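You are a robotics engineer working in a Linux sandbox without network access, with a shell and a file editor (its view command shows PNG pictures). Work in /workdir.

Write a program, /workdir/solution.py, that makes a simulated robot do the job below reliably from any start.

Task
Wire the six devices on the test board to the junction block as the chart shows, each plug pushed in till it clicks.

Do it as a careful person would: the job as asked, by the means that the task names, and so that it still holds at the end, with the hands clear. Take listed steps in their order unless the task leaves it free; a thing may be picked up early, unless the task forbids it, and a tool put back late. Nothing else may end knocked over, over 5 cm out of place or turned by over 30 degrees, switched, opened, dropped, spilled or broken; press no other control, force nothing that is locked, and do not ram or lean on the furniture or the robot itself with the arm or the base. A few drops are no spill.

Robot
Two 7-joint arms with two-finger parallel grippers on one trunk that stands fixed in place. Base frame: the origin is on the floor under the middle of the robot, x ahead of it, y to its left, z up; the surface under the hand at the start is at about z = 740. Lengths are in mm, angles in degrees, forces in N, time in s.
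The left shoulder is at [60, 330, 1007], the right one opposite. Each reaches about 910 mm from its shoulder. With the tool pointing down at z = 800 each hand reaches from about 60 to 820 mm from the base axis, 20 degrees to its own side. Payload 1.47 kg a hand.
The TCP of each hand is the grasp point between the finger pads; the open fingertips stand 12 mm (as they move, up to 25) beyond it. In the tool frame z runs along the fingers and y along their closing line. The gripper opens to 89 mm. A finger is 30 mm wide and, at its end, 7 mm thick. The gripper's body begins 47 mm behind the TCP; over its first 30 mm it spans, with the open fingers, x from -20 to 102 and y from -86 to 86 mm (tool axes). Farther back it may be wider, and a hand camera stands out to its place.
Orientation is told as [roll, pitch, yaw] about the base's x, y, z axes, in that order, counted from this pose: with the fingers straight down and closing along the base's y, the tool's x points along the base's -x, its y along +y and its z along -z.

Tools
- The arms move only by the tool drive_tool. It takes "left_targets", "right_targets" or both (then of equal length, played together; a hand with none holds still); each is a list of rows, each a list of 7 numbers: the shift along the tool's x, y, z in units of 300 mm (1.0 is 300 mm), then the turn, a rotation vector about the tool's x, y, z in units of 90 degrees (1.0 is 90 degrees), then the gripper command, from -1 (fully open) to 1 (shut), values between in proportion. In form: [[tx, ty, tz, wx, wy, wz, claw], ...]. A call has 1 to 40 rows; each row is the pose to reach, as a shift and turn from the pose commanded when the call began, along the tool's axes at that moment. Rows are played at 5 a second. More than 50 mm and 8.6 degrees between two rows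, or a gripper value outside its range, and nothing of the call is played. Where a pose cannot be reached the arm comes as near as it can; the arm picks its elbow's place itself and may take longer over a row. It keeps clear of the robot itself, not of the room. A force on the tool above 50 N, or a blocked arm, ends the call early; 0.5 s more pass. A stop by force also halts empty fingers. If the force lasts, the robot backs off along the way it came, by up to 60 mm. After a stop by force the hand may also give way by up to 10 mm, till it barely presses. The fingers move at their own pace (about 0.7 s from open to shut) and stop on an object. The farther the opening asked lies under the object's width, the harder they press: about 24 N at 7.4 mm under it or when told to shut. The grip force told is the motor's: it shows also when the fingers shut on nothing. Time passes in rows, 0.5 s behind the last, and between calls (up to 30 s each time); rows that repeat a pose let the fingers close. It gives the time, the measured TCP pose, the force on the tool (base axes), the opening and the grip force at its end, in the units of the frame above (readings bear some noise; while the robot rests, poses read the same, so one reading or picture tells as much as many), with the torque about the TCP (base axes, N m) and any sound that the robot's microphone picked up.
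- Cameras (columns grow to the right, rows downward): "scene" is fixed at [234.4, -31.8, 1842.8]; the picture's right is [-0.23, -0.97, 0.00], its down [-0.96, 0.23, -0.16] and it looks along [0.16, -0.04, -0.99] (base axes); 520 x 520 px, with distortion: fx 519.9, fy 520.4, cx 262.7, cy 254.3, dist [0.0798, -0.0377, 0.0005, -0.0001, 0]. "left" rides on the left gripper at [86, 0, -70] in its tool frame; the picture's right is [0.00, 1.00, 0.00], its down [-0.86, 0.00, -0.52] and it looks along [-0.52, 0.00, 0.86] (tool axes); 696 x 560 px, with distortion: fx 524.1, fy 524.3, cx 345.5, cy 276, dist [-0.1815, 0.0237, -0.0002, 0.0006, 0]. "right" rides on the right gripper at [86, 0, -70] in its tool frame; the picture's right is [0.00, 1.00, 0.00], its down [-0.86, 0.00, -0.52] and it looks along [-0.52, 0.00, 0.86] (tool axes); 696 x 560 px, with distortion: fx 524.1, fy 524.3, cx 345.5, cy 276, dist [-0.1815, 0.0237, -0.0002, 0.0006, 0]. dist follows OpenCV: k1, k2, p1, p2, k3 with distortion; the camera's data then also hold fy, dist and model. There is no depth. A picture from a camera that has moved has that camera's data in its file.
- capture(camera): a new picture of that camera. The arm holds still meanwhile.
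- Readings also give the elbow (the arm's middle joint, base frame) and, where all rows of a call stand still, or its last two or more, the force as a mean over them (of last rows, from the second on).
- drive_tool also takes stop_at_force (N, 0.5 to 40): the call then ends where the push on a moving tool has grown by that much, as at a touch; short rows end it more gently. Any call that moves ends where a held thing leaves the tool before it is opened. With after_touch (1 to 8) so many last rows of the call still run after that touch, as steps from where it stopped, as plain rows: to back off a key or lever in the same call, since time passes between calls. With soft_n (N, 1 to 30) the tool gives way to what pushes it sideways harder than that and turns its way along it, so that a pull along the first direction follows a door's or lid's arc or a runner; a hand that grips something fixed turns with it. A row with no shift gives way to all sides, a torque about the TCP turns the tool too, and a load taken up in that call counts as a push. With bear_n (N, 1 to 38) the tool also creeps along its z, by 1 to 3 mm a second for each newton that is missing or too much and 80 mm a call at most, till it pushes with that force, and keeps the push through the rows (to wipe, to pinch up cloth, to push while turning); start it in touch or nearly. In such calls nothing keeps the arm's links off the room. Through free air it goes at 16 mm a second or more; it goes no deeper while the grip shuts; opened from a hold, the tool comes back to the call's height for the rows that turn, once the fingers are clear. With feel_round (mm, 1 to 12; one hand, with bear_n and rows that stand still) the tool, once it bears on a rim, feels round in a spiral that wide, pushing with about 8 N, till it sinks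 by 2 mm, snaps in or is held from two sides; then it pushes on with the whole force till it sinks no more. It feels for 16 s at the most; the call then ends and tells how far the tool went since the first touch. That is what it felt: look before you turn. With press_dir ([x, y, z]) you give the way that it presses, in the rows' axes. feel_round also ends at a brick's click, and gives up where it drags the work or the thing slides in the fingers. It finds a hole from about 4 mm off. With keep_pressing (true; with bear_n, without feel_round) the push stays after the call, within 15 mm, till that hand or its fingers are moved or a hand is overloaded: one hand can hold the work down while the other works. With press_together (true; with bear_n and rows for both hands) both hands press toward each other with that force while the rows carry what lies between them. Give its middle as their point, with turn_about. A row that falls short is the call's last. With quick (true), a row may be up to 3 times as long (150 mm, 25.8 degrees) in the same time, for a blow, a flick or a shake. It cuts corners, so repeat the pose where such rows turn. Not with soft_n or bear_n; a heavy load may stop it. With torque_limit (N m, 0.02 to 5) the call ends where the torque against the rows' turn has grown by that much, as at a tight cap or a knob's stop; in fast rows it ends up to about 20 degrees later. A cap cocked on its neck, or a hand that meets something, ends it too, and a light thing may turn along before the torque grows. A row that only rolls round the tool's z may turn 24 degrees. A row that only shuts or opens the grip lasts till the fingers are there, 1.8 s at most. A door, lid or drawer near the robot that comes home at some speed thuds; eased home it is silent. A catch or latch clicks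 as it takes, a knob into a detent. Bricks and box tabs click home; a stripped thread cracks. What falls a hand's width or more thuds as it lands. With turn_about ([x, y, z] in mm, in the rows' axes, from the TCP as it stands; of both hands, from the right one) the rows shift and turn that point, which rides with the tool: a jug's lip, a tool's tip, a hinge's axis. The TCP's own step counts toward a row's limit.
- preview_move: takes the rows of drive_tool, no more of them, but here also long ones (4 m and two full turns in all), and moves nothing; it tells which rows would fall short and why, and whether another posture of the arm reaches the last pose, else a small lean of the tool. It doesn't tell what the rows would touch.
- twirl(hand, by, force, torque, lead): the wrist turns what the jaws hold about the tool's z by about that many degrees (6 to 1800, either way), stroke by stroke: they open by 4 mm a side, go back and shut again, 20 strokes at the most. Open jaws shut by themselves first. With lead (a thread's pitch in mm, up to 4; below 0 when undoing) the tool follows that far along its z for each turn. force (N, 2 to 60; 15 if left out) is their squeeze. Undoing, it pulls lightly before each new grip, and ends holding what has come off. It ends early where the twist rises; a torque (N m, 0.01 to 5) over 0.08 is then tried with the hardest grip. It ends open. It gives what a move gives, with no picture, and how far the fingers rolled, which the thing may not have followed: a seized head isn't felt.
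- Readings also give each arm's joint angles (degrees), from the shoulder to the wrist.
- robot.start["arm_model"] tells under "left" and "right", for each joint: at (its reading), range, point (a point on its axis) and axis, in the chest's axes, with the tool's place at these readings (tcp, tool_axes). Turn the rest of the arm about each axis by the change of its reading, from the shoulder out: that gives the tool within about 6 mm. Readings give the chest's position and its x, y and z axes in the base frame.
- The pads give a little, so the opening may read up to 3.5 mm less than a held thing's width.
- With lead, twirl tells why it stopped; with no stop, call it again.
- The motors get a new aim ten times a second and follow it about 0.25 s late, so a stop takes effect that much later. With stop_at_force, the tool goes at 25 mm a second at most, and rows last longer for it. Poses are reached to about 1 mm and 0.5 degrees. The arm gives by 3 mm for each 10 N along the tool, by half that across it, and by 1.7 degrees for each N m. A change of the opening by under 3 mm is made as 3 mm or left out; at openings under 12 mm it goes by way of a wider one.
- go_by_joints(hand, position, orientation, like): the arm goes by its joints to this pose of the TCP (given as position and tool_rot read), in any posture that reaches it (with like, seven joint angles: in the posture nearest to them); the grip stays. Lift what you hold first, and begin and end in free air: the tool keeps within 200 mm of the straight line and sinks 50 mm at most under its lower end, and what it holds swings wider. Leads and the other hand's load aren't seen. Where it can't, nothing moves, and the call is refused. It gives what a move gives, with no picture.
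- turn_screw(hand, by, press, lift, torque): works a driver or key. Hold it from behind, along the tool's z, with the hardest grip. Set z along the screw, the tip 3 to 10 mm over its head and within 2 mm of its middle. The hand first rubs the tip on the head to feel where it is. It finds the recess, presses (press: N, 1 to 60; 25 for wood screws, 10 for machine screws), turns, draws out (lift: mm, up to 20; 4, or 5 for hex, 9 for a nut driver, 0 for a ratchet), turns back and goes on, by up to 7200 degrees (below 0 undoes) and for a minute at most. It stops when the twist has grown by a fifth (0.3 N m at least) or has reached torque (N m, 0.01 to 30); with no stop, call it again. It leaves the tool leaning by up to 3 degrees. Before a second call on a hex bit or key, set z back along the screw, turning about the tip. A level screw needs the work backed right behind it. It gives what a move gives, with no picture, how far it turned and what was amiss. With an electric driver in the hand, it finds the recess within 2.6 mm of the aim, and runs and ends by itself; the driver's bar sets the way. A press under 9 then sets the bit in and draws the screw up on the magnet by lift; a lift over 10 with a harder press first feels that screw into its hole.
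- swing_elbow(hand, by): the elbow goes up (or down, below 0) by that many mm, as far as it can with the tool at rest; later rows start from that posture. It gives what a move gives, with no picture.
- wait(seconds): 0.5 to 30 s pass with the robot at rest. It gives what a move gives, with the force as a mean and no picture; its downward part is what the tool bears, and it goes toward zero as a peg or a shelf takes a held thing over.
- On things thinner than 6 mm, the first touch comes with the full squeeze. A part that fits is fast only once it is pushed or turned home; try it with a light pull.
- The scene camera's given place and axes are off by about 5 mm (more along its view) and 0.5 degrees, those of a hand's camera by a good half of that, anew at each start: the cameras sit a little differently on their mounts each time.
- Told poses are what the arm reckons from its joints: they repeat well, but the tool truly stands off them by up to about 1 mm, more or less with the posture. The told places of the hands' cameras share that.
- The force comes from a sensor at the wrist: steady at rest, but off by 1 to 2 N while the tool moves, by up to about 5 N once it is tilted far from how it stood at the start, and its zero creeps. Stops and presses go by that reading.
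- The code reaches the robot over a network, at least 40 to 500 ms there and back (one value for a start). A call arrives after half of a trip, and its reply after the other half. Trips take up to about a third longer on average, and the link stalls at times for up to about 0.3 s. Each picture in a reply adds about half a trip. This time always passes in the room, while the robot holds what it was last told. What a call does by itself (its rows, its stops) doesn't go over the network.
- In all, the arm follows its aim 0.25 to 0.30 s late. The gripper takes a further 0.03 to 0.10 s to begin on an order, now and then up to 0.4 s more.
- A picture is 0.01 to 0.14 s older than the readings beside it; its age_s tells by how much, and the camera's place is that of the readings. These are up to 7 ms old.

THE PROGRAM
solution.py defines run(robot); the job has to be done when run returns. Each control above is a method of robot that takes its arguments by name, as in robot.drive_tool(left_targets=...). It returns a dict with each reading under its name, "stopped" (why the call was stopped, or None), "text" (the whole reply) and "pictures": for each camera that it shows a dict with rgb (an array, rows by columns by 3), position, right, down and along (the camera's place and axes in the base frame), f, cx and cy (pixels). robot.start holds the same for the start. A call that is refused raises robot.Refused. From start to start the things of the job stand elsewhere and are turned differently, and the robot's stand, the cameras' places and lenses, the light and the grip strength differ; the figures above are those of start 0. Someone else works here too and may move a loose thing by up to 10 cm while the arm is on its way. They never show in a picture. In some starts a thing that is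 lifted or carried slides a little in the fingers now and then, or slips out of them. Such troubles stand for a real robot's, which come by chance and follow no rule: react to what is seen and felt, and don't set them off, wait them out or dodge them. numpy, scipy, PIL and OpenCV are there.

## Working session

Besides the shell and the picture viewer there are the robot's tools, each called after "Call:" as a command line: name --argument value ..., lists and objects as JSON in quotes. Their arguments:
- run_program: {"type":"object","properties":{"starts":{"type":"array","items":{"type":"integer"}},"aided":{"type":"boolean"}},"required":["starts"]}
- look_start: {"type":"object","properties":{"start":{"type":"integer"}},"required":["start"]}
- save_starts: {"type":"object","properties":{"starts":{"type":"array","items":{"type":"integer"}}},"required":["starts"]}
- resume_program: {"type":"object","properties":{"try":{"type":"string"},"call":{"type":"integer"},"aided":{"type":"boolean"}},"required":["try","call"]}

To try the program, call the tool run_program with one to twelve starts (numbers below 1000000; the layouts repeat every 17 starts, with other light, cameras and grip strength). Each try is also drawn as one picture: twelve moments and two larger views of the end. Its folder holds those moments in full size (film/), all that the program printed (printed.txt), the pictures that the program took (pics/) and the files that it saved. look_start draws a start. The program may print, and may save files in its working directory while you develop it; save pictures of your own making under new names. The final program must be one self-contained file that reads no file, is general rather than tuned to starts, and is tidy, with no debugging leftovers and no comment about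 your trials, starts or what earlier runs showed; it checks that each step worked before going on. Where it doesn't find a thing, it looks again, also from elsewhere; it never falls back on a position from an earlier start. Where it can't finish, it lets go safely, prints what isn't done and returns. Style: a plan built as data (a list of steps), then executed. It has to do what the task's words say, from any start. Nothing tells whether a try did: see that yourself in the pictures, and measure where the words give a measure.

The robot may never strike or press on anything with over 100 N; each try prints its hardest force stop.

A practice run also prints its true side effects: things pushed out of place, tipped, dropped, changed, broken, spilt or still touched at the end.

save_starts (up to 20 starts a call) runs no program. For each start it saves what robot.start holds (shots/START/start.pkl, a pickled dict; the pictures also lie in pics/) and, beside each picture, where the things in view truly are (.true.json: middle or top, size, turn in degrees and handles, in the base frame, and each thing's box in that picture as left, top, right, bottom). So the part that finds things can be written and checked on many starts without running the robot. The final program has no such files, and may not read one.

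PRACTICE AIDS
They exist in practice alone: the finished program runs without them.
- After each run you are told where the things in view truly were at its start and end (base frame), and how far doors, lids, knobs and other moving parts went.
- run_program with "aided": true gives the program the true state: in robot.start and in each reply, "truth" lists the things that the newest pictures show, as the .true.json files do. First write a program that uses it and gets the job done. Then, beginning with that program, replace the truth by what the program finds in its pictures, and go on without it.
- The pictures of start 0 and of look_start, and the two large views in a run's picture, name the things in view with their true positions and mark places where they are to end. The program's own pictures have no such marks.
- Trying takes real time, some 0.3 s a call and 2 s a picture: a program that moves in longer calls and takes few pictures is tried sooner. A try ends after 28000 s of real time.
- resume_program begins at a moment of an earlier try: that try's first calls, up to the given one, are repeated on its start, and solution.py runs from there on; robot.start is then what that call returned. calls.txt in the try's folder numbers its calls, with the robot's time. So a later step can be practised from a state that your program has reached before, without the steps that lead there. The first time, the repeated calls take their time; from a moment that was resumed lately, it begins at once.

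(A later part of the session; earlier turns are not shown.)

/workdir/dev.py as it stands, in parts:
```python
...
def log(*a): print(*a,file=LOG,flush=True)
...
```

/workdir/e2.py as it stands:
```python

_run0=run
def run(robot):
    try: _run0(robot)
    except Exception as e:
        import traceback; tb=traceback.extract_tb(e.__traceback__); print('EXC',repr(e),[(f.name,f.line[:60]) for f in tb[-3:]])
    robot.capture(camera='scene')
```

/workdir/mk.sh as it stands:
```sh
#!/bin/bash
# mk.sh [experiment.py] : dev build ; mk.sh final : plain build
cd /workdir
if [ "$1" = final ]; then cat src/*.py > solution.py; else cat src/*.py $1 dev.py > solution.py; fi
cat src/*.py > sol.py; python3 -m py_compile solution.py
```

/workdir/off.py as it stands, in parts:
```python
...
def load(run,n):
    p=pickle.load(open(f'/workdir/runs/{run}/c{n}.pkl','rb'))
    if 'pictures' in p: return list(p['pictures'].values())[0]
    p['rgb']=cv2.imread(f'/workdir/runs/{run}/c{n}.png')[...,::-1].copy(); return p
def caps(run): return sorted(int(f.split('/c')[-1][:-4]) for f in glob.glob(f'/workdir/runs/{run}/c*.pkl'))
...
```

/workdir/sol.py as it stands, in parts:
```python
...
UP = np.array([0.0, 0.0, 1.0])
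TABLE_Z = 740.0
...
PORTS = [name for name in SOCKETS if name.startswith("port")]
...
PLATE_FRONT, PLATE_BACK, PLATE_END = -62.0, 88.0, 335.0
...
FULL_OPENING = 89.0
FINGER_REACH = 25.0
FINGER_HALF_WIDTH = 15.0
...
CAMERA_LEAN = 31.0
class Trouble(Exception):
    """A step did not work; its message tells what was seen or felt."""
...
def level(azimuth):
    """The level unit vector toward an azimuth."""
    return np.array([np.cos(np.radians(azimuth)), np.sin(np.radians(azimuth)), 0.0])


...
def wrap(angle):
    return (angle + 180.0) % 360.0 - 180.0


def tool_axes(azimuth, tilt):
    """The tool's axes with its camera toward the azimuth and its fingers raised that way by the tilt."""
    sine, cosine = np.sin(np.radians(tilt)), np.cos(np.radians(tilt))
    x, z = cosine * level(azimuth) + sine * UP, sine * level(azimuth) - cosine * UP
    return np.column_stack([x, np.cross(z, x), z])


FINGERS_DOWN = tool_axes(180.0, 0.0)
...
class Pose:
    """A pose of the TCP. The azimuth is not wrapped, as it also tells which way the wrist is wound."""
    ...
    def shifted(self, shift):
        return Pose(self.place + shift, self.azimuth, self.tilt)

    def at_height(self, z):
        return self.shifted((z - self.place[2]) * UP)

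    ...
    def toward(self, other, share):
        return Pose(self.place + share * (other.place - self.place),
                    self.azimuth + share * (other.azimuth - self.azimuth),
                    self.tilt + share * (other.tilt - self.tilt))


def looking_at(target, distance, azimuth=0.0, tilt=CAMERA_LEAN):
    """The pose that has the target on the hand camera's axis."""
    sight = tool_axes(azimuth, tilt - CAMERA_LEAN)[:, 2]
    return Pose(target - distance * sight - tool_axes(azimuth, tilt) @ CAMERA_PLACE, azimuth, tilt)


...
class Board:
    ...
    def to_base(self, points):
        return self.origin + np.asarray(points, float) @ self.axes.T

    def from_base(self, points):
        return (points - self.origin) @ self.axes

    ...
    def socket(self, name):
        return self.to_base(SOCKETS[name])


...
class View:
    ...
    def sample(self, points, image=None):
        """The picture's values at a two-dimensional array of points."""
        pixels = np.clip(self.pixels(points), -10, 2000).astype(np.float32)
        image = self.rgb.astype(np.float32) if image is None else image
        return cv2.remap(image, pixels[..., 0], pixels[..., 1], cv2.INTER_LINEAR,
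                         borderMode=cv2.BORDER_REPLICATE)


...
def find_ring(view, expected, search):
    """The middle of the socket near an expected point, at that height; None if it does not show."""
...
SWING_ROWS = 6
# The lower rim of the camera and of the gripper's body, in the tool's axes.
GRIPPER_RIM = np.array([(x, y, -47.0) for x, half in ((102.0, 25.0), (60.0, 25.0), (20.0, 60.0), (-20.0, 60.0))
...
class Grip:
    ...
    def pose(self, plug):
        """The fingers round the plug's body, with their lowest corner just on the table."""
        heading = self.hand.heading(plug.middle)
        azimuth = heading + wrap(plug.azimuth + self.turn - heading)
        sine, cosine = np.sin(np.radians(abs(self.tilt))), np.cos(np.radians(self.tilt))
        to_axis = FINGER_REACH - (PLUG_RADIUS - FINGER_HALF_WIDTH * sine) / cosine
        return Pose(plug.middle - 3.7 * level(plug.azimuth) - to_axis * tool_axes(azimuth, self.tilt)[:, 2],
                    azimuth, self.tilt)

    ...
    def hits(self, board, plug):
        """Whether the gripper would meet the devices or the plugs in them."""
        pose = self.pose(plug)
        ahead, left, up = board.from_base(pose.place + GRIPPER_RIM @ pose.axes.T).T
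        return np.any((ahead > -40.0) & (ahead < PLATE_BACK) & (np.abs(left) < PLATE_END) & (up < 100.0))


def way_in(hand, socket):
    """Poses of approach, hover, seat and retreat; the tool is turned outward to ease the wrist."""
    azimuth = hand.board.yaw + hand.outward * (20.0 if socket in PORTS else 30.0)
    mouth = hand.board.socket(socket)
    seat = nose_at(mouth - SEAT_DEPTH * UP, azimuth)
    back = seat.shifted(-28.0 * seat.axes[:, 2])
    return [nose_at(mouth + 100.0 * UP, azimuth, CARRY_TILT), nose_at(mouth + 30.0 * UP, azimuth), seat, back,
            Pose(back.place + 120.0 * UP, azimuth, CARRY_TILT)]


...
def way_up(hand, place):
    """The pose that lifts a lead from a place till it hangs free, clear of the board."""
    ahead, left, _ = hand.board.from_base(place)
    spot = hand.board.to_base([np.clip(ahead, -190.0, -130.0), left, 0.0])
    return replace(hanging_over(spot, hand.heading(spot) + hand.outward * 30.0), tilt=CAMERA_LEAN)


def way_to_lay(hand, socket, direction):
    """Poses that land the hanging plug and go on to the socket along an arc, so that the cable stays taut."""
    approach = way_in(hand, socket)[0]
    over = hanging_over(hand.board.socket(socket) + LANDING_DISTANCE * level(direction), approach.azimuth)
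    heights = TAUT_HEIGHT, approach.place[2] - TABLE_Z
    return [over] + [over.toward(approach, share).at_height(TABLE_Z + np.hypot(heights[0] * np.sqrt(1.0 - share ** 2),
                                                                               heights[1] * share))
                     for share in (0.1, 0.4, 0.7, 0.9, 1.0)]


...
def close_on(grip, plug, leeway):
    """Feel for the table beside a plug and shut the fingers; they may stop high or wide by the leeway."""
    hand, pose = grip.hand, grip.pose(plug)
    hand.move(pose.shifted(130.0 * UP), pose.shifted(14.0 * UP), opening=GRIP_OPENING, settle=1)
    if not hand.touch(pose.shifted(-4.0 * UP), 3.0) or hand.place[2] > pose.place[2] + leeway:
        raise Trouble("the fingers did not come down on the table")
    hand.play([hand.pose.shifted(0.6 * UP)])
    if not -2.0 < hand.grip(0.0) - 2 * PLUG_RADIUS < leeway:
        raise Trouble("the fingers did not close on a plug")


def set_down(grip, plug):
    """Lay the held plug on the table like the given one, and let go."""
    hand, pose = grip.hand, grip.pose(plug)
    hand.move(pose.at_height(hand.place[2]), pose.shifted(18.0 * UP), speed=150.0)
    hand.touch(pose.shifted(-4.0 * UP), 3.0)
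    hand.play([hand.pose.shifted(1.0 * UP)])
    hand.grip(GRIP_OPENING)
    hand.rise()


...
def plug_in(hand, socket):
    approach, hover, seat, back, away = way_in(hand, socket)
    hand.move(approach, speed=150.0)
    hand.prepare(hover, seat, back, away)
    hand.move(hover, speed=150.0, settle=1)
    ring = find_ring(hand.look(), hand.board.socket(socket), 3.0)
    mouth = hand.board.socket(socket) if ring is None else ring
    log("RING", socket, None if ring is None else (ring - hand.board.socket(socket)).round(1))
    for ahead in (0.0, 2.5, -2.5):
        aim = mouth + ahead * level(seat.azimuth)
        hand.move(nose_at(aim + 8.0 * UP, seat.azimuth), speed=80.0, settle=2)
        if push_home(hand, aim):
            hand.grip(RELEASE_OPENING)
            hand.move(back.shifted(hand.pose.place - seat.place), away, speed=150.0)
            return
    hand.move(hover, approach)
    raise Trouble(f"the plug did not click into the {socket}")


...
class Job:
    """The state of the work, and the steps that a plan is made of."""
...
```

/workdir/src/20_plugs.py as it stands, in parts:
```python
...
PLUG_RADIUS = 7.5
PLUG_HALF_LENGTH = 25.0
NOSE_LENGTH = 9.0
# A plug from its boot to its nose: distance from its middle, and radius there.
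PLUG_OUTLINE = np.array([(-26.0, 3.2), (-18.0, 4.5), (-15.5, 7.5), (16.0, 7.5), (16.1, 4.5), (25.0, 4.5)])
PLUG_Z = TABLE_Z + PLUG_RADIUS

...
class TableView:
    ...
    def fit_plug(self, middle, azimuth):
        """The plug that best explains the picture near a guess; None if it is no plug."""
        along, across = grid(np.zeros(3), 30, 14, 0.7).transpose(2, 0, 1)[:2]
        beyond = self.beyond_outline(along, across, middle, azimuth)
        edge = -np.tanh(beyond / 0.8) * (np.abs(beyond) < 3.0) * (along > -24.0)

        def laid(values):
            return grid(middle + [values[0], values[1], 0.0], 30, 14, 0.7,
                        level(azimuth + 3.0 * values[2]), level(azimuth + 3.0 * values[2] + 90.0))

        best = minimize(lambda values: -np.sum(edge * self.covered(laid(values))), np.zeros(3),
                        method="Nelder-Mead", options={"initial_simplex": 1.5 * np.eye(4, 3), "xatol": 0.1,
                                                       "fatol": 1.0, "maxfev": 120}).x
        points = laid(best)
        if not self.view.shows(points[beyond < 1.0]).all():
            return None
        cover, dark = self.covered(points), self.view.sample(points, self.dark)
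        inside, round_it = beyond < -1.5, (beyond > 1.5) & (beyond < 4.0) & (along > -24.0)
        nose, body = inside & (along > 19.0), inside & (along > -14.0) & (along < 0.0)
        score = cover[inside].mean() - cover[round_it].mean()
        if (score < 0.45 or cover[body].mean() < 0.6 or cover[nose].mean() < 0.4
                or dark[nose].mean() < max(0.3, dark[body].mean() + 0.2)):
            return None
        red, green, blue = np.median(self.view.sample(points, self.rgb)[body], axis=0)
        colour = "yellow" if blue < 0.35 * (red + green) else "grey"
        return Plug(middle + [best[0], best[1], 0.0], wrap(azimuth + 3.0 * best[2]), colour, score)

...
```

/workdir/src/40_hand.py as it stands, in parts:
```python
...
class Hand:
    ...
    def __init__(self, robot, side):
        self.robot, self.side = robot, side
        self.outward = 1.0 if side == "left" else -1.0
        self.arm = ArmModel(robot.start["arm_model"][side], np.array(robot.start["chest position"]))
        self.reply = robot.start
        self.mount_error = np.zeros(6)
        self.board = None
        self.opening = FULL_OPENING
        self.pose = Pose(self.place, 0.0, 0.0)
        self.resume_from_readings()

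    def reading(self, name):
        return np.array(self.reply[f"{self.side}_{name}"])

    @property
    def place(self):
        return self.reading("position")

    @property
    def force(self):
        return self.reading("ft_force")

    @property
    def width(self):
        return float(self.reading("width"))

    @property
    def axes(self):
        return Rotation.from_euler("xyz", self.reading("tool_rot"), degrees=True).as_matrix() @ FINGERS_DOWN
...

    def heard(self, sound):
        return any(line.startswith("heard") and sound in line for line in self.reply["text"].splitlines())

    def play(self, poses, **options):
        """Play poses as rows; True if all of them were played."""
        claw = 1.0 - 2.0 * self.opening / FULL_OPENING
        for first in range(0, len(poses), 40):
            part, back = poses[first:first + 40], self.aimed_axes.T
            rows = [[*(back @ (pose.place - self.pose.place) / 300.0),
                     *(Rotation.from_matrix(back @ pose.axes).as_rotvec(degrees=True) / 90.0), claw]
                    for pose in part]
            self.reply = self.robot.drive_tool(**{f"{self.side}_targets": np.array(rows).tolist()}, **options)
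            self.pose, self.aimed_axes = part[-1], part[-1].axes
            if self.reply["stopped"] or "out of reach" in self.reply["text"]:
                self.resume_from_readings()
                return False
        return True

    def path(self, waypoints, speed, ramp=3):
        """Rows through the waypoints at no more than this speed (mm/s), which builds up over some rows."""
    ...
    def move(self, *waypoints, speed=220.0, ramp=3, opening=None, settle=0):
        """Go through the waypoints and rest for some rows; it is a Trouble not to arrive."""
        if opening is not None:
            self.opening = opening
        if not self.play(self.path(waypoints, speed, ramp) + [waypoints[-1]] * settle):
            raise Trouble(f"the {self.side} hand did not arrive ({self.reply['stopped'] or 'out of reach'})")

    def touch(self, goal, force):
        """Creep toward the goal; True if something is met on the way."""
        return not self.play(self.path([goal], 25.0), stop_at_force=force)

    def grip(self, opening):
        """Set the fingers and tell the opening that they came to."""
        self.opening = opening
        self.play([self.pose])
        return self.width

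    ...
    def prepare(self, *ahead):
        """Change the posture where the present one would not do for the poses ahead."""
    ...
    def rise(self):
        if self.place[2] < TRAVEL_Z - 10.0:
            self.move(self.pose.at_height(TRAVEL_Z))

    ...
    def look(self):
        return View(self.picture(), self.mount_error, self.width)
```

View /workdir/tmp/a.png

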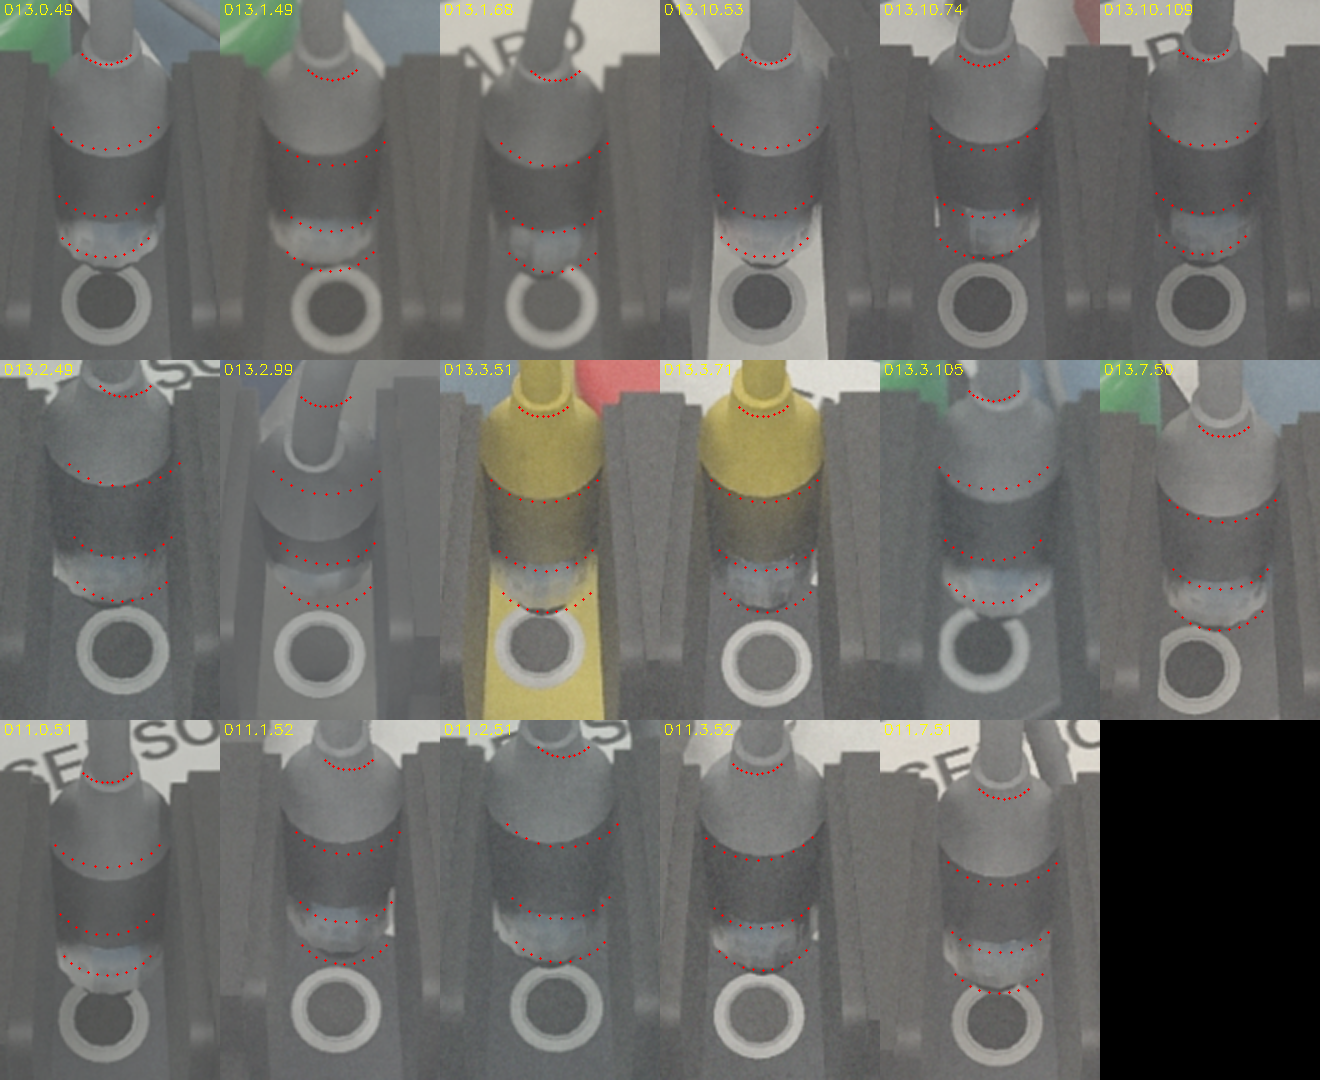

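```bash
cd /workdir
cat > src/45_ways.py <<'E'


# ---------------------------------------------------------------- grips and ways

# The fingers take a plug at a slant, with the camera on the side of its cable. Raising the
# fingers by a right angle then stands the plug on its nose, and the wrist stays clear of the table.
PICK_TILT, PLUG_IN_TILT, CARRY_TILT = -20.0, 70.0, 50.0
NOSE_IN_TOOL = np.array([-26.9, 0.0, 33.1])
GRIP_OPENING, RELEASE_OPENING = 28.0, 22.0
SEAT_DEPTH = 10.0
# At this height a lead's second plug hangs clear of the table, so far ahead of the TCP.
HANGING_Z, HANGING_AHEAD = TABLE_Z + 460.0, 70.0
# It touches down when the TCP is so high, so far from the socket, and is drawn to the tail's distance.
TAUT_HEIGHT, LANDING_DISTANCE, TAIL_DISTANCE = 420.0, 280.0, 240.0
# How far from its socket the free plug of a lead can be taken without a pull.
SLACK_DISTANCE = 290.0
# Speeding up over one period of the hanging lead keeps it from swinging.
SWING_ROWS = 6
# The lower rim of the camera and of the gripper's body, in the tool's axes.
GRIPPER_RIM = np.array([(x, y, -47.0) for x, half in ((102.0, 25.0), (60.0, 25.0), (20.0, 60.0), (-20.0, 60.0))
                        for y in (-half, 0.0, half)])


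@dataclass
class Grip:
    """A way to take a lying plug: the tool's tilt and turn from the plug's azimuth, and the fingers' height."""
    hand: Hand
    tilt: float = PICK_TILT
    turn: float = 180.0
    height: float = 0.6

    def pose(self, plug):
        """The fingers round the plug's body, with their lowest corner just on the table."""
        heading = self.hand.heading(plug.middle)
        azimuth = heading + wrap(plug.azimuth + self.turn - heading)
        sine, cosine = np.sin(np.radians(abs(self.tilt))), np.cos(np.radians(self.tilt))
        to_axis = FINGER_REACH - (PLUG_RADIUS - FINGER_HALF_WIDTH * sine) / cosine
        return Pose(plug.middle - 3.7 * level(plug.azimuth) - to_axis * tool_axes(azimuth, self.tilt)[:, 2],
                    azimuth, self.tilt)

    def way(self, plug):
        pose = self.pose(plug)
        return [pose.shifted(130.0 * UP), pose, pose.shifted(100.0 * UP)]

    def close_look(self, plug):
        heading = self.hand.heading(plug.middle)
        azimuth = heading + np.clip(self.pose(plug).azimuth - heading, -130.0, 130.0)
        return looking_at(plug.middle, 280.0, azimuth, 20.0)

    def hits(self, plug, margin=0.0):
        """Whether the gripper would meet the devices or the plugs in them."""
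        pose = self.pose(plug)
        ahead, left, up = self.hand.board.from_base(pose.place + GRIPPER_RIM @ pose.axes.T).T
        return np.any((ahead > -40.0 - margin) & (ahead < PLATE_BACK + margin)
                      & (np.abs(left) < PLATE_END + margin) & (up < 100.0))


@dataclass
class Hold:
    """How a plug sits in the fingers: its shift toward the wrist and along the tool's y, and its pitch."""
    inward: float = 0.0
    aside: float = 0.0
    pitch: float = 0.0

    @property
    def tilt(self):
        """The tool's tilt that stands the plug upright."""
        return PLUG_IN_TILT - self.pitch

    @property
    def axes(self):
        """In the tool's axes: toward the wrist, aside, and toward the plug's nose."""
        return tool_axes(0.0, self.tilt).T * [-1.0, -1.0, -1.0]

    @property
    def nose(self):
        pivot = NOSE_IN_TOOL - 32.0 * Hold().axes[:, 2]
        return pivot + self.axes @ [self.inward, self.aside, 32.0]

    def nose_at(self, place, azimuth, lean=0.0):
        """The pose that has the plug's nose at a place, and the plug upright but for a lean."""
        return Pose(place - tool_axes(azimuth, self.tilt - lean) @ self.nose, azimuth, self.tilt - lean)


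def see_hold(hand, view):
    """Measure how the plug sits in the fingers, by the rims round it."""
    light = np.log(cv2.GaussianBlur(view.rgb.astype(np.float32).mean(axis=-1), (0, 0), 0.8) + 10.0)
    angles = np.radians(np.linspace(-70.0, 70.0, 15))
    along, radius, lighter = PLUG_RIMS.T[..., None]
    place, axes = hand.place, hand.axes

    def misfit(values):
        hold = Hold(*values)
        sides = []
        for step in (-0.4, 0.4):
            rims = np.stack([(radius + step) * np.cos(angles), (radius + step) * np.sin(angles),
                             along - PLUG_HALF_LENGTH + 0.0 * angles], axis=-1)
            sides.append(view.sample(place + (hold.nose + rims @ hold.axes.T) @ axes.T, light))
        return -np.mean(np.tanh(lighter * (sides[1] - sides[0]) / 0.15))

    first = min(((inward, aside, pitch) for inward in np.arange(-5.0, 5.1, 0.5) for aside in (-1.2, 0.0, 1.2)
                 for pitch in np.arange(-16.0, 16.1, 2.0)), key=misfit)
    fit = minimize(misfit, first, method="Nelder-Mead", options={"initial_simplex": first + 0.5 * np.eye(4, 3)})
    log("HOLD", fit.x.round(1), round(float(fit.fun), 2))
    if fit.fun > -0.25:
        raise Trouble("the plug has moved in the fingers")
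    return Hold(*fit.x)


def way_in(hand, socket):
    """Poses of approach, hover, seat and retreat; the tool is turned outward to ease the wrist."""
    azimuth = hand.board.yaw + hand.outward * (20.0 if socket in PORTS else 30.0)
    mouth, hold = hand.board.socket(socket), Hold()
    seat = hold.nose_at(mouth - SEAT_DEPTH * UP, azimuth)
    back = seat.shifted(-28.0 * seat.axes[:, 2])
    return [hold.nose_at(mouth + 100.0 * UP, azimuth, PLUG_IN_TILT - CARRY_TILT),
            hold.nose_at(mouth + 30.0 * UP, azimuth), seat, back, Pose(back.place + 120.0 * UP, azimuth, CARRY_TILT)]


def hanging_over(spot, azimuth):
    return Pose(spot - HANGING_AHEAD * level(azimuth), azimuth, CARRY_TILT).at_height(HANGING_Z)


def way_up(hand, place):
    """The pose that lifts a lead from a place till it hangs free, clear of the board."""
    ahead, left, _ = hand.board.from_base(place)
    spot = hand.board.to_base([np.clip(ahead, -190.0, -130.0), left, 0.0])
    return replace(hanging_over(spot, hand.heading(spot) + hand.outward * 30.0), tilt=CAMERA_LEAN)


def way_to_lay(hand, socket, direction):
    """Poses that land the hanging plug and go on to the socket along an arc, so that the cable stays taut."""
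    approach = way_in(hand, socket)[0]
    over = hanging_over(hand.board.socket(socket) + LANDING_DISTANCE * level(direction), approach.azimuth)
    shares = np.array([0.1, 0.4, 0.7, 0.9, 1.0])
    heights = TABLE_Z + np.hypot(TAUT_HEIGHT * np.sqrt(1.0 - shares ** 2), (approach.place[2] - TABLE_Z) * shares)
    return [over] + [over.toward(approach, share).at_height(z) for share, z in zip(shares, heights)]


# ---------------------------------------------------------------- handling a plug

# The steps of pushing a plug home: the force, and how far the hand leans ahead to free a plug that sticks.
PUSHES = ((7.0, 0.0), (12.0, 0.0), (16.0, 0.0), (19.0, 0.0), (20.5, 0.0), (20.5, 1.5), (20.5, -1.5),
          (21.0, 3.0), (21.0, -3.0), (24.0, 0.0), (27.0, 0.0), (30.0, 0.0))


def shut_on_plug(hand, leeway):
    if not -2.0 < hand.grip(0.0) - 2 * PLUG_RADIUS < leeway:
        hand.grip(GRIP_OPENING)
        raise Trouble("the fingers did not close on a plug")


def take(grip, plug):
    """Feel for the table beside a plug, shut the fingers and lift it."""
    hand, pose = grip.hand, grip.pose(plug)
    above, _, lifted = grip.way(plug)
    hand.move(above, pose.shifted(22.0 * UP), opening=GRIP_OPENING)
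    if not hand.touch(pose.shifted(-4.0 * UP)) or hand.place[2] > pose.place[2] + grip.height + 2.0:
        raise Trouble("the fingers did not come down on the table")
    hand.play([hand.pose.at_height(max(hand.pose.place[2] + 0.6, pose.place[2] + grip.height - 1.0))])
    shut_on_plug(hand, 2.0 + grip.height)
    hand.move(lifted)


def set_down(grip, plug):
    """Lay the held plug on the table like the given one, and let go."""
    hand, pose = grip.hand, grip.pose(plug)
    hand.move(pose.at_height(hand.place[2]), pose.shifted(25.0 * UP), speed=150.0)
    hand.touch(pose.shifted(-4.0 * UP))
    hand.play([hand.pose.shifted(1.0 * UP)])
    hand.grip(GRIP_OPENING)
    hand.rise()


def push_home(hand, hold, mouth):
    """Push the held plug into the socket under it; True if it clicks.

    The arm gives way along the tool's x and in its tilt, so the push is built up against both, in steps.
    Each step also yields to the sideways force, and keeps the fingers over the socket.
    """
    azimuth = hand.pose.azimuth
    ahead, aside, stiff = level(azimuth), level(azimuth + 90.0), tool_axes(azimuth, hold.tilt)[:, 0]

    def nose():
        return hand.place + hand.axes @ hold.nose

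    def press(push, lean):
        force = hand.force - free
        aim[:] += (0.7 * ((mouth - nose()) @ ahead + lean) * ahead + 0.3 * (force @ aside) * aside
                   - 0.8 * (push - force[2]) * stiff)
        hand.play([hold.nose_at(aim, azimuth, 0.08 * push)] * 3)

    aim = mouth + 5.0 * UP
    for _ in range(4):
        hand.move(hold.nose_at(aim, azimuth), speed=60.0, settle=2)
        miss = (mouth - nose()) * [1.0, 1.0, 0.0]
        if np.linalg.norm(miss) < 0.45:
            break
        aim += 0.8 * miss
    free, hand.sounds = hand.force, ""
    aim -= 8.0 * UP
    hand.move(hold.nose_at(aim, azimuth), speed=15.0)
    depths = []
    for push, lean in PUSHES:
        press(push, lean)
        depths.append(mouth[2] - nose()[2])
        log("PUSH", push, lean, (np.array([ahead, aside, UP]) @ (nose() - mouth)).round(1), (np.array([ahead, aside, UP]) @ (hand.force - free)).round(1))
        on_the_rim = len(depths) == 3 and depths[2] - depths[0] < 1.0
        if "snap" in hand.sounds or on_the_rim:
            break
    press(4.0, 0.0)
    return "snap" in hand.sounds


def plug_in(hand, socket):
    """Bring the held plug over a socket, aim it by sight, push it home and let go."""
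    approach, hover, seat, back, away = way_in(hand, socket)
    hand.move(approach, speed=150.0)
    hand.prepare(hover, seat, back, away)
    for ahead in (0.0, 0.0, -2.0, 2.0):
        hand.move(hover, speed=120.0, settle=2)
        view = hand.look()
        hold, ring = see_hold(hand, view), find_ring(view, hand.board.socket(socket), 3.0)
        log("RING", socket, None if ring is None else (ring - hand.board.socket(socket)).round(1))
        mouth = hand.board.socket(socket) if ring is None else ring
        if push_home(hand, hold, mouth + ahead * np.sign(hold.inward) * -level(seat.azimuth)):
            hand.grip(RELEASE_OPENING)
            hand.move(hand.pose.shifted(back.place - seat.place), away, speed=150.0)
            return
        hand.move(hand.pose.shifted(18.0 * UP), speed=40.0)
    raise Trouble(f"the plug did not click into the {socket}")


def unplug(hand, socket):
    """Take the plug in a socket and draw it out; the hand begins at the end of its way in."""
    approach, hover, seat, back, _ = way_in(hand, socket)
    hand.move(back, speed=120.0, opening=RELEASE_OPENING + 2.0, settle=2)
    if hand.touch(seat, 6.0):
        hand.move(back, speed=60.0)
        raise Trouble(f"the fingers do not get round the plug in the {socket}")
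    shut_on_plug(hand, 2.5)
    hand.move(seat.shifted(12.0 * seat.axes[:, 0]), hover, speed=25.0)
    hand.move(approach)
E
python3 - <<'E'
s=open('/workdir/src/40_hand.py').read()
s=s.replace('''    def heard(self, sound):
        return any(line.startswith("heard") and sound in line for line in self.reply["text"].splitlines())

''','')
s=s.replace('''            self.pose, self.aimed_axes = part[-1], part[-1].axes
''','''            self.pose, self.aimed_axes = part[-1], part[-1].axes
            self.sounds += "".join(line for line in self.reply["text"].splitlines() if line.startswith("heard"))
''')
s=s.replace('''        self.opening = FULL_OPENING
        self.pose = Pose''','''        self.opening = FULL_OPENING
        self.sounds = ""
        self.pose = Pose''')
s=s.replace('''    def touch(self, goal, force):
        """Creep toward the goal; True if something is met on the way."""
        return not self.play(self.path([goal], 25.0), stop_at_force=force)''','''    def touch(self, goal, force=3.0):
        """Creep toward the goal; True if something is met on the way."""
        return not self.play(self.path([goal], 11.0, 1), stop_at_force=force)''')
s=s.replace('''    @property
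    def axes(self):
        return Rotation.from_euler''','''    @property
    def holds(self):
        return self.opening == 0.0 and self.width > 3.0

    @property
    def axes(self):
        return Rotation.from_euler''')
open('/workdir/src/40_hand.py','w').write(s)
s=open('/workdir/src/20_plugs.py').read()
s=s.replace('''PLUG_Z =''','''# The rims round it: distance from its middle, radius, and 1 where the side toward the nose is the lighter one.
PLUG_RIMS = np.array([(-26.0, 3.3, -1.0), (-15.5, 7.7, -1.0), (2.5, 7.5, 1.0), (16.0, 7.7, -1.0)])
PLUG_Z =''').replace("NOSE_LENGTH = 9.0\n","")
open('/workdir/src/20_plugs.py','w').write(s)
E
./mk.sh e2.py
cat > t13.py <<'E'
from off import *; import sol; from sol import *
import sys,time
sol.log=lambda *a: print(*a,end=' ')
print(Hold().axes,Hold().nose,np.linalg.det(Hold().axes))
runs=[r.split('/')[-1] for a in sys.argv[1:] for r in sorted(glob.glob('runs/'+a+'*'))]
class H: pass
for run in runs:
    for c in caps(run):
        p=pickle.load(open(f'runs/{run}/c{c}.pkl','rb'))
        if not p['who'].startswith('plug_in'): continue
        v=view(run,c); r=p['reading']; h=p['cam']; H.axes=A=Rotation.from_euler('xyz',r[h+'_tool_rot'],degrees=True).as_matrix()@FINGERS_DOWN; H.place=P=np.array(r[h+'_position'])
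        print(run,c,end=' '); t=time.time()
        try: see_hold(H,v)
        except Trouble as e: print(e,end='')
        tr=[x for x in p['truth'] if 'plug' in x['name'] and np.linalg.norm(np.array(x['centre'])-P)<38]
        print([((((np.array(x['centre'])-P)@A-[-3.41,0,24.55])@Hold().axes).round(1),x['tilt']) for x in tr],round(time.time()-t,2))
E
python3 t13.py 013 011
```

```text
[[-0.34 -0.   -0.94]
 [-0.    1.   -0.  ]
 [-0.94 -0.    0.34]] [-26.9   0.   33.1] -0.9999999999999998
013_start0 49 HOLD [ 0.7  0.5 -0.7] -0.73 [(array([ 0.8,  0. , -0.2]), 1)] 0.4
013_start1 49 HOLD [-1.4 -0.9 -0.3] -0.69 [(array([-0.4, -0.4, -0.3]), 1)] 0.37
013_start1 68 HOLD [-0.3 -1.4  1.4] -0.5 [(array([-0. , -0.3,  1.7]), 1)] 0.38
013_start10 53 HOLD [ 1.5  0.4 -3. ] -0.6 [] 0.39
013_start10 74 HOLD [-1.   0.3 -0.9] -0.57 [] 0.37
013_start10 109 HOLD [ 0.4  0.7 -0.4] -0.57 [(array([0.2, 0.6, 0.5]), 2)] 0.37
013_start2 49 HOLD [-0.2 -1.5 -0.4] -0.63 [(array([0.1, 0. , 0. ]), 1)] 0.38
013_start2 99 HOLD [ 2.9 -1.  11.1] -0.57 [(array([ 3.5, -0.8,  0.8]), 11)] 0.39
013_start3 51 HOLD [ 0.  -0.2 -2.8] -0.62 [(array([-1.3,  0.3,  1.2]), 1)] 0.39
013_start3 71 HOLD [-1.1 -0.2 -0.1] -0.58 [(array([ 0.3, -0.1, -0.7]), 0)] 0.37
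013_start3 105 HOLD [ 1.3  0.7 -0.8] -0.7 [(array([0.7, 0.6, 1. ]), 2)] 0.42
013_start7 50 HOLD [-1.1 -0.3 -0.2] -0.75 [(array([-0.4, -0.9,  1.2]), 0)] 0.38
011_start0 51 HOLD [ 1.7  0.2 -1.5] -0.63 [(array([ 0.9, -0.5,  2.1]), 3)] 0.38
011_start1 52 HOLD [-1.8 -0.7  0.4] -0.59 [(array([ 0.2,  0.3, -0.2]), 0)] 0.39
011_start2 51 HOLD [-0.5 -1.4 -0.9] -0.63 [(array([-0.4,  0. , -0.2]), 1)] 0.38
011_start3 52 HOLD [-0.7  0.5 -0.9] -0.6 [(array([ 0.2,  1.1, -0.9]), 1)] 0.39
011_start7 51 HOLD [-1.2 -0.3  0.3] -0.63 [(array([-0. , -1.8,  0.7]), 1)] 0.38
```

```bash
cd /workdir; ls; ls src; wc -l src/*; cat mk.sh; cat e2.py; cat dev.py; cat sm.sh
```

```text
__pycache__
cal0.py
dev.py
e1.py
e2.py
e3.py
e4.py
e5.py
k1.py
k2.py
k3.py
k3b.py
k4.py
k5.py
k6.py
k7.py
lib0.py
mk.sh
mont.py
off.py
pics
runs
shots
sm.sh
sol.py
solution.py
src
start0
t1.py
t10.py
t11.py
t12.py
t13.py
t2.py
t3.py
t4.py
t5.py
t6.py
t7.py
t8.py
t9.py
tmp
10_base.py
20_plugs.py
25_map.py
30_chart.py
40_hand.py
45_ways.py
50_job.py
  259 src/10_base.py
  122 src/20_plugs.py
   46 src/25_map.py
  100 src/30_chart.py
  213 src/40_hand.py
  243 src/45_ways.py
  231 src/50_job.py
 1214 total
#!/bin/bash
# mk.sh [experiment.py] : dev build ; mk.sh final : plain build
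cd /workdir
if [ "$1" = final ]; then cat src/*.py > solution.py; else cat src/*.py $1 dev.py > solution.py; fi
cat src/*.py > sol.py; python3 -m py_compile solution.py

_run0=run
def run(robot):
    try: _run0(robot)
    except Exception as e:
        import traceback; tb=traceback.extract_tb(e.__traceback__); print('EXC',repr(e),[(f.name,f.line[:60]) for f in tb[-3:]])
    robot.capture(camera='scene')


# ---- dev instrumentation
np.set_printoptions(suppress=True,precision=1,linewidth=200)
import pickle,sys,time
T0=time.time()
LOG=open('log.txt','w')
def log(*a): print(*a,file=LOG,flush=True)
class Spy:
    def __init__(s,r): s.r=r; s.start=r.start; s.Refused=r.Refused; s.n=0; s.truth=r.start.get('truth'); s.pics=[]; s.last=r.start
    def __getattr__(s,name):
        f=getattr(s.r,name)
        def g(**kw):
            s.n+=1
            fr=sys._getframe(1); who=[]
            while fr and len(who)<3:
                if fr.f_code.co_name not in('play','move','picture','look','<listcomp>','<genexpr>','<lambda>'): who.append(fr.f_code.co_name)
                fr=fr.f_back
            who='<'.join(who[:2])
            try: r=f(**kw)
            except s.Refused as e: log(s.n,who,name,'REFUSED',e); raise
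            if name=='capture':
                pic=r['pictures'][kw['camera']]
                cv2.imwrite(f'c{s.n}.png',pic['rgb'][...,::-1])
                pickle.dump(dict({k:v for k,v in pic.items() if k!='rgb'},truth=r.get('truth',s.truth),who=who,cam=kw['camera'],reading={k:v for k,v in s.last.items() if k not in('pictures','truth')}),open(f'c{s.n}.pkl','wb'))
                log(s.n,who,'capture',kw['camera'])
                if 'lay_tail' in who:
                    v=View(pic)
                    for t in r.get('truth',[]):
                        q=(np.array(t['centre'])-v.place)@v.axes
                        if 'plug' in t['name'] and t['centre'][2]>755 and q[2]>200 and np.abs(q[:2]).max()<90: log('HANG',q,t['centre'])
                return r
            if name=='preview_move': log(s.n,who,'preview',r['text']); return r
            s.last=r
            if 'truth' in r: s.truth=r['truth']
            extra=[l[:150] for l in r['text'].split('\n') if not l.startswith(('t:','left_','right_','chest','left joints','right joints'))]
            for h in('left','right'):
                if kw.get('hand')==h or h+'_targets' in kw:
                    log(s.n,who,h[0].upper(),f"t{r['t']:.0f}/{time.time()-T0:.0f}",np.array(r[h+'_position']),np.round(r[h+'_tool_rot']).astype(int),'F',np.array(r[h+'_ft_force']),'w',r[h+'_width'],'j',np.round(r[h+'_joint angles']).astype(int),extra or '')
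            if name=='wait': log(s.n,who,'wait',r['left_ft_force'],r['right_ft_force'],extra or '')
            return r
        return g
_run=run
def run(robot): _run(Spy(robot))
#!/bin/bash
# sm.sh runprefix : one line per event
for d in runs/$1*; do echo "== $d"; grep -E "^[A-Z]{3,}|heard|REFUSED|capture" $d/log.txt | grep -vE "calibrate|survey|find_board|read_chart" | sed -E "s/Link\(device='([a-z]+)[a-z ]*', colour='([a-z]+)', port='port ([0-9])'\)/\1-\3/; s/^([0-9]+) [a-z_<]+ capture.*/c\1/; s/^([0-9]+) [a-z_<]+ ([LR]) t([0-9]+).*heard: ([^']*)'.*/#\1 \2 \4/; s/ +/ /g" | tr '\n' ';' | sed 's/;CHOOSE/\nCHOOSE/g'; echo; done
```

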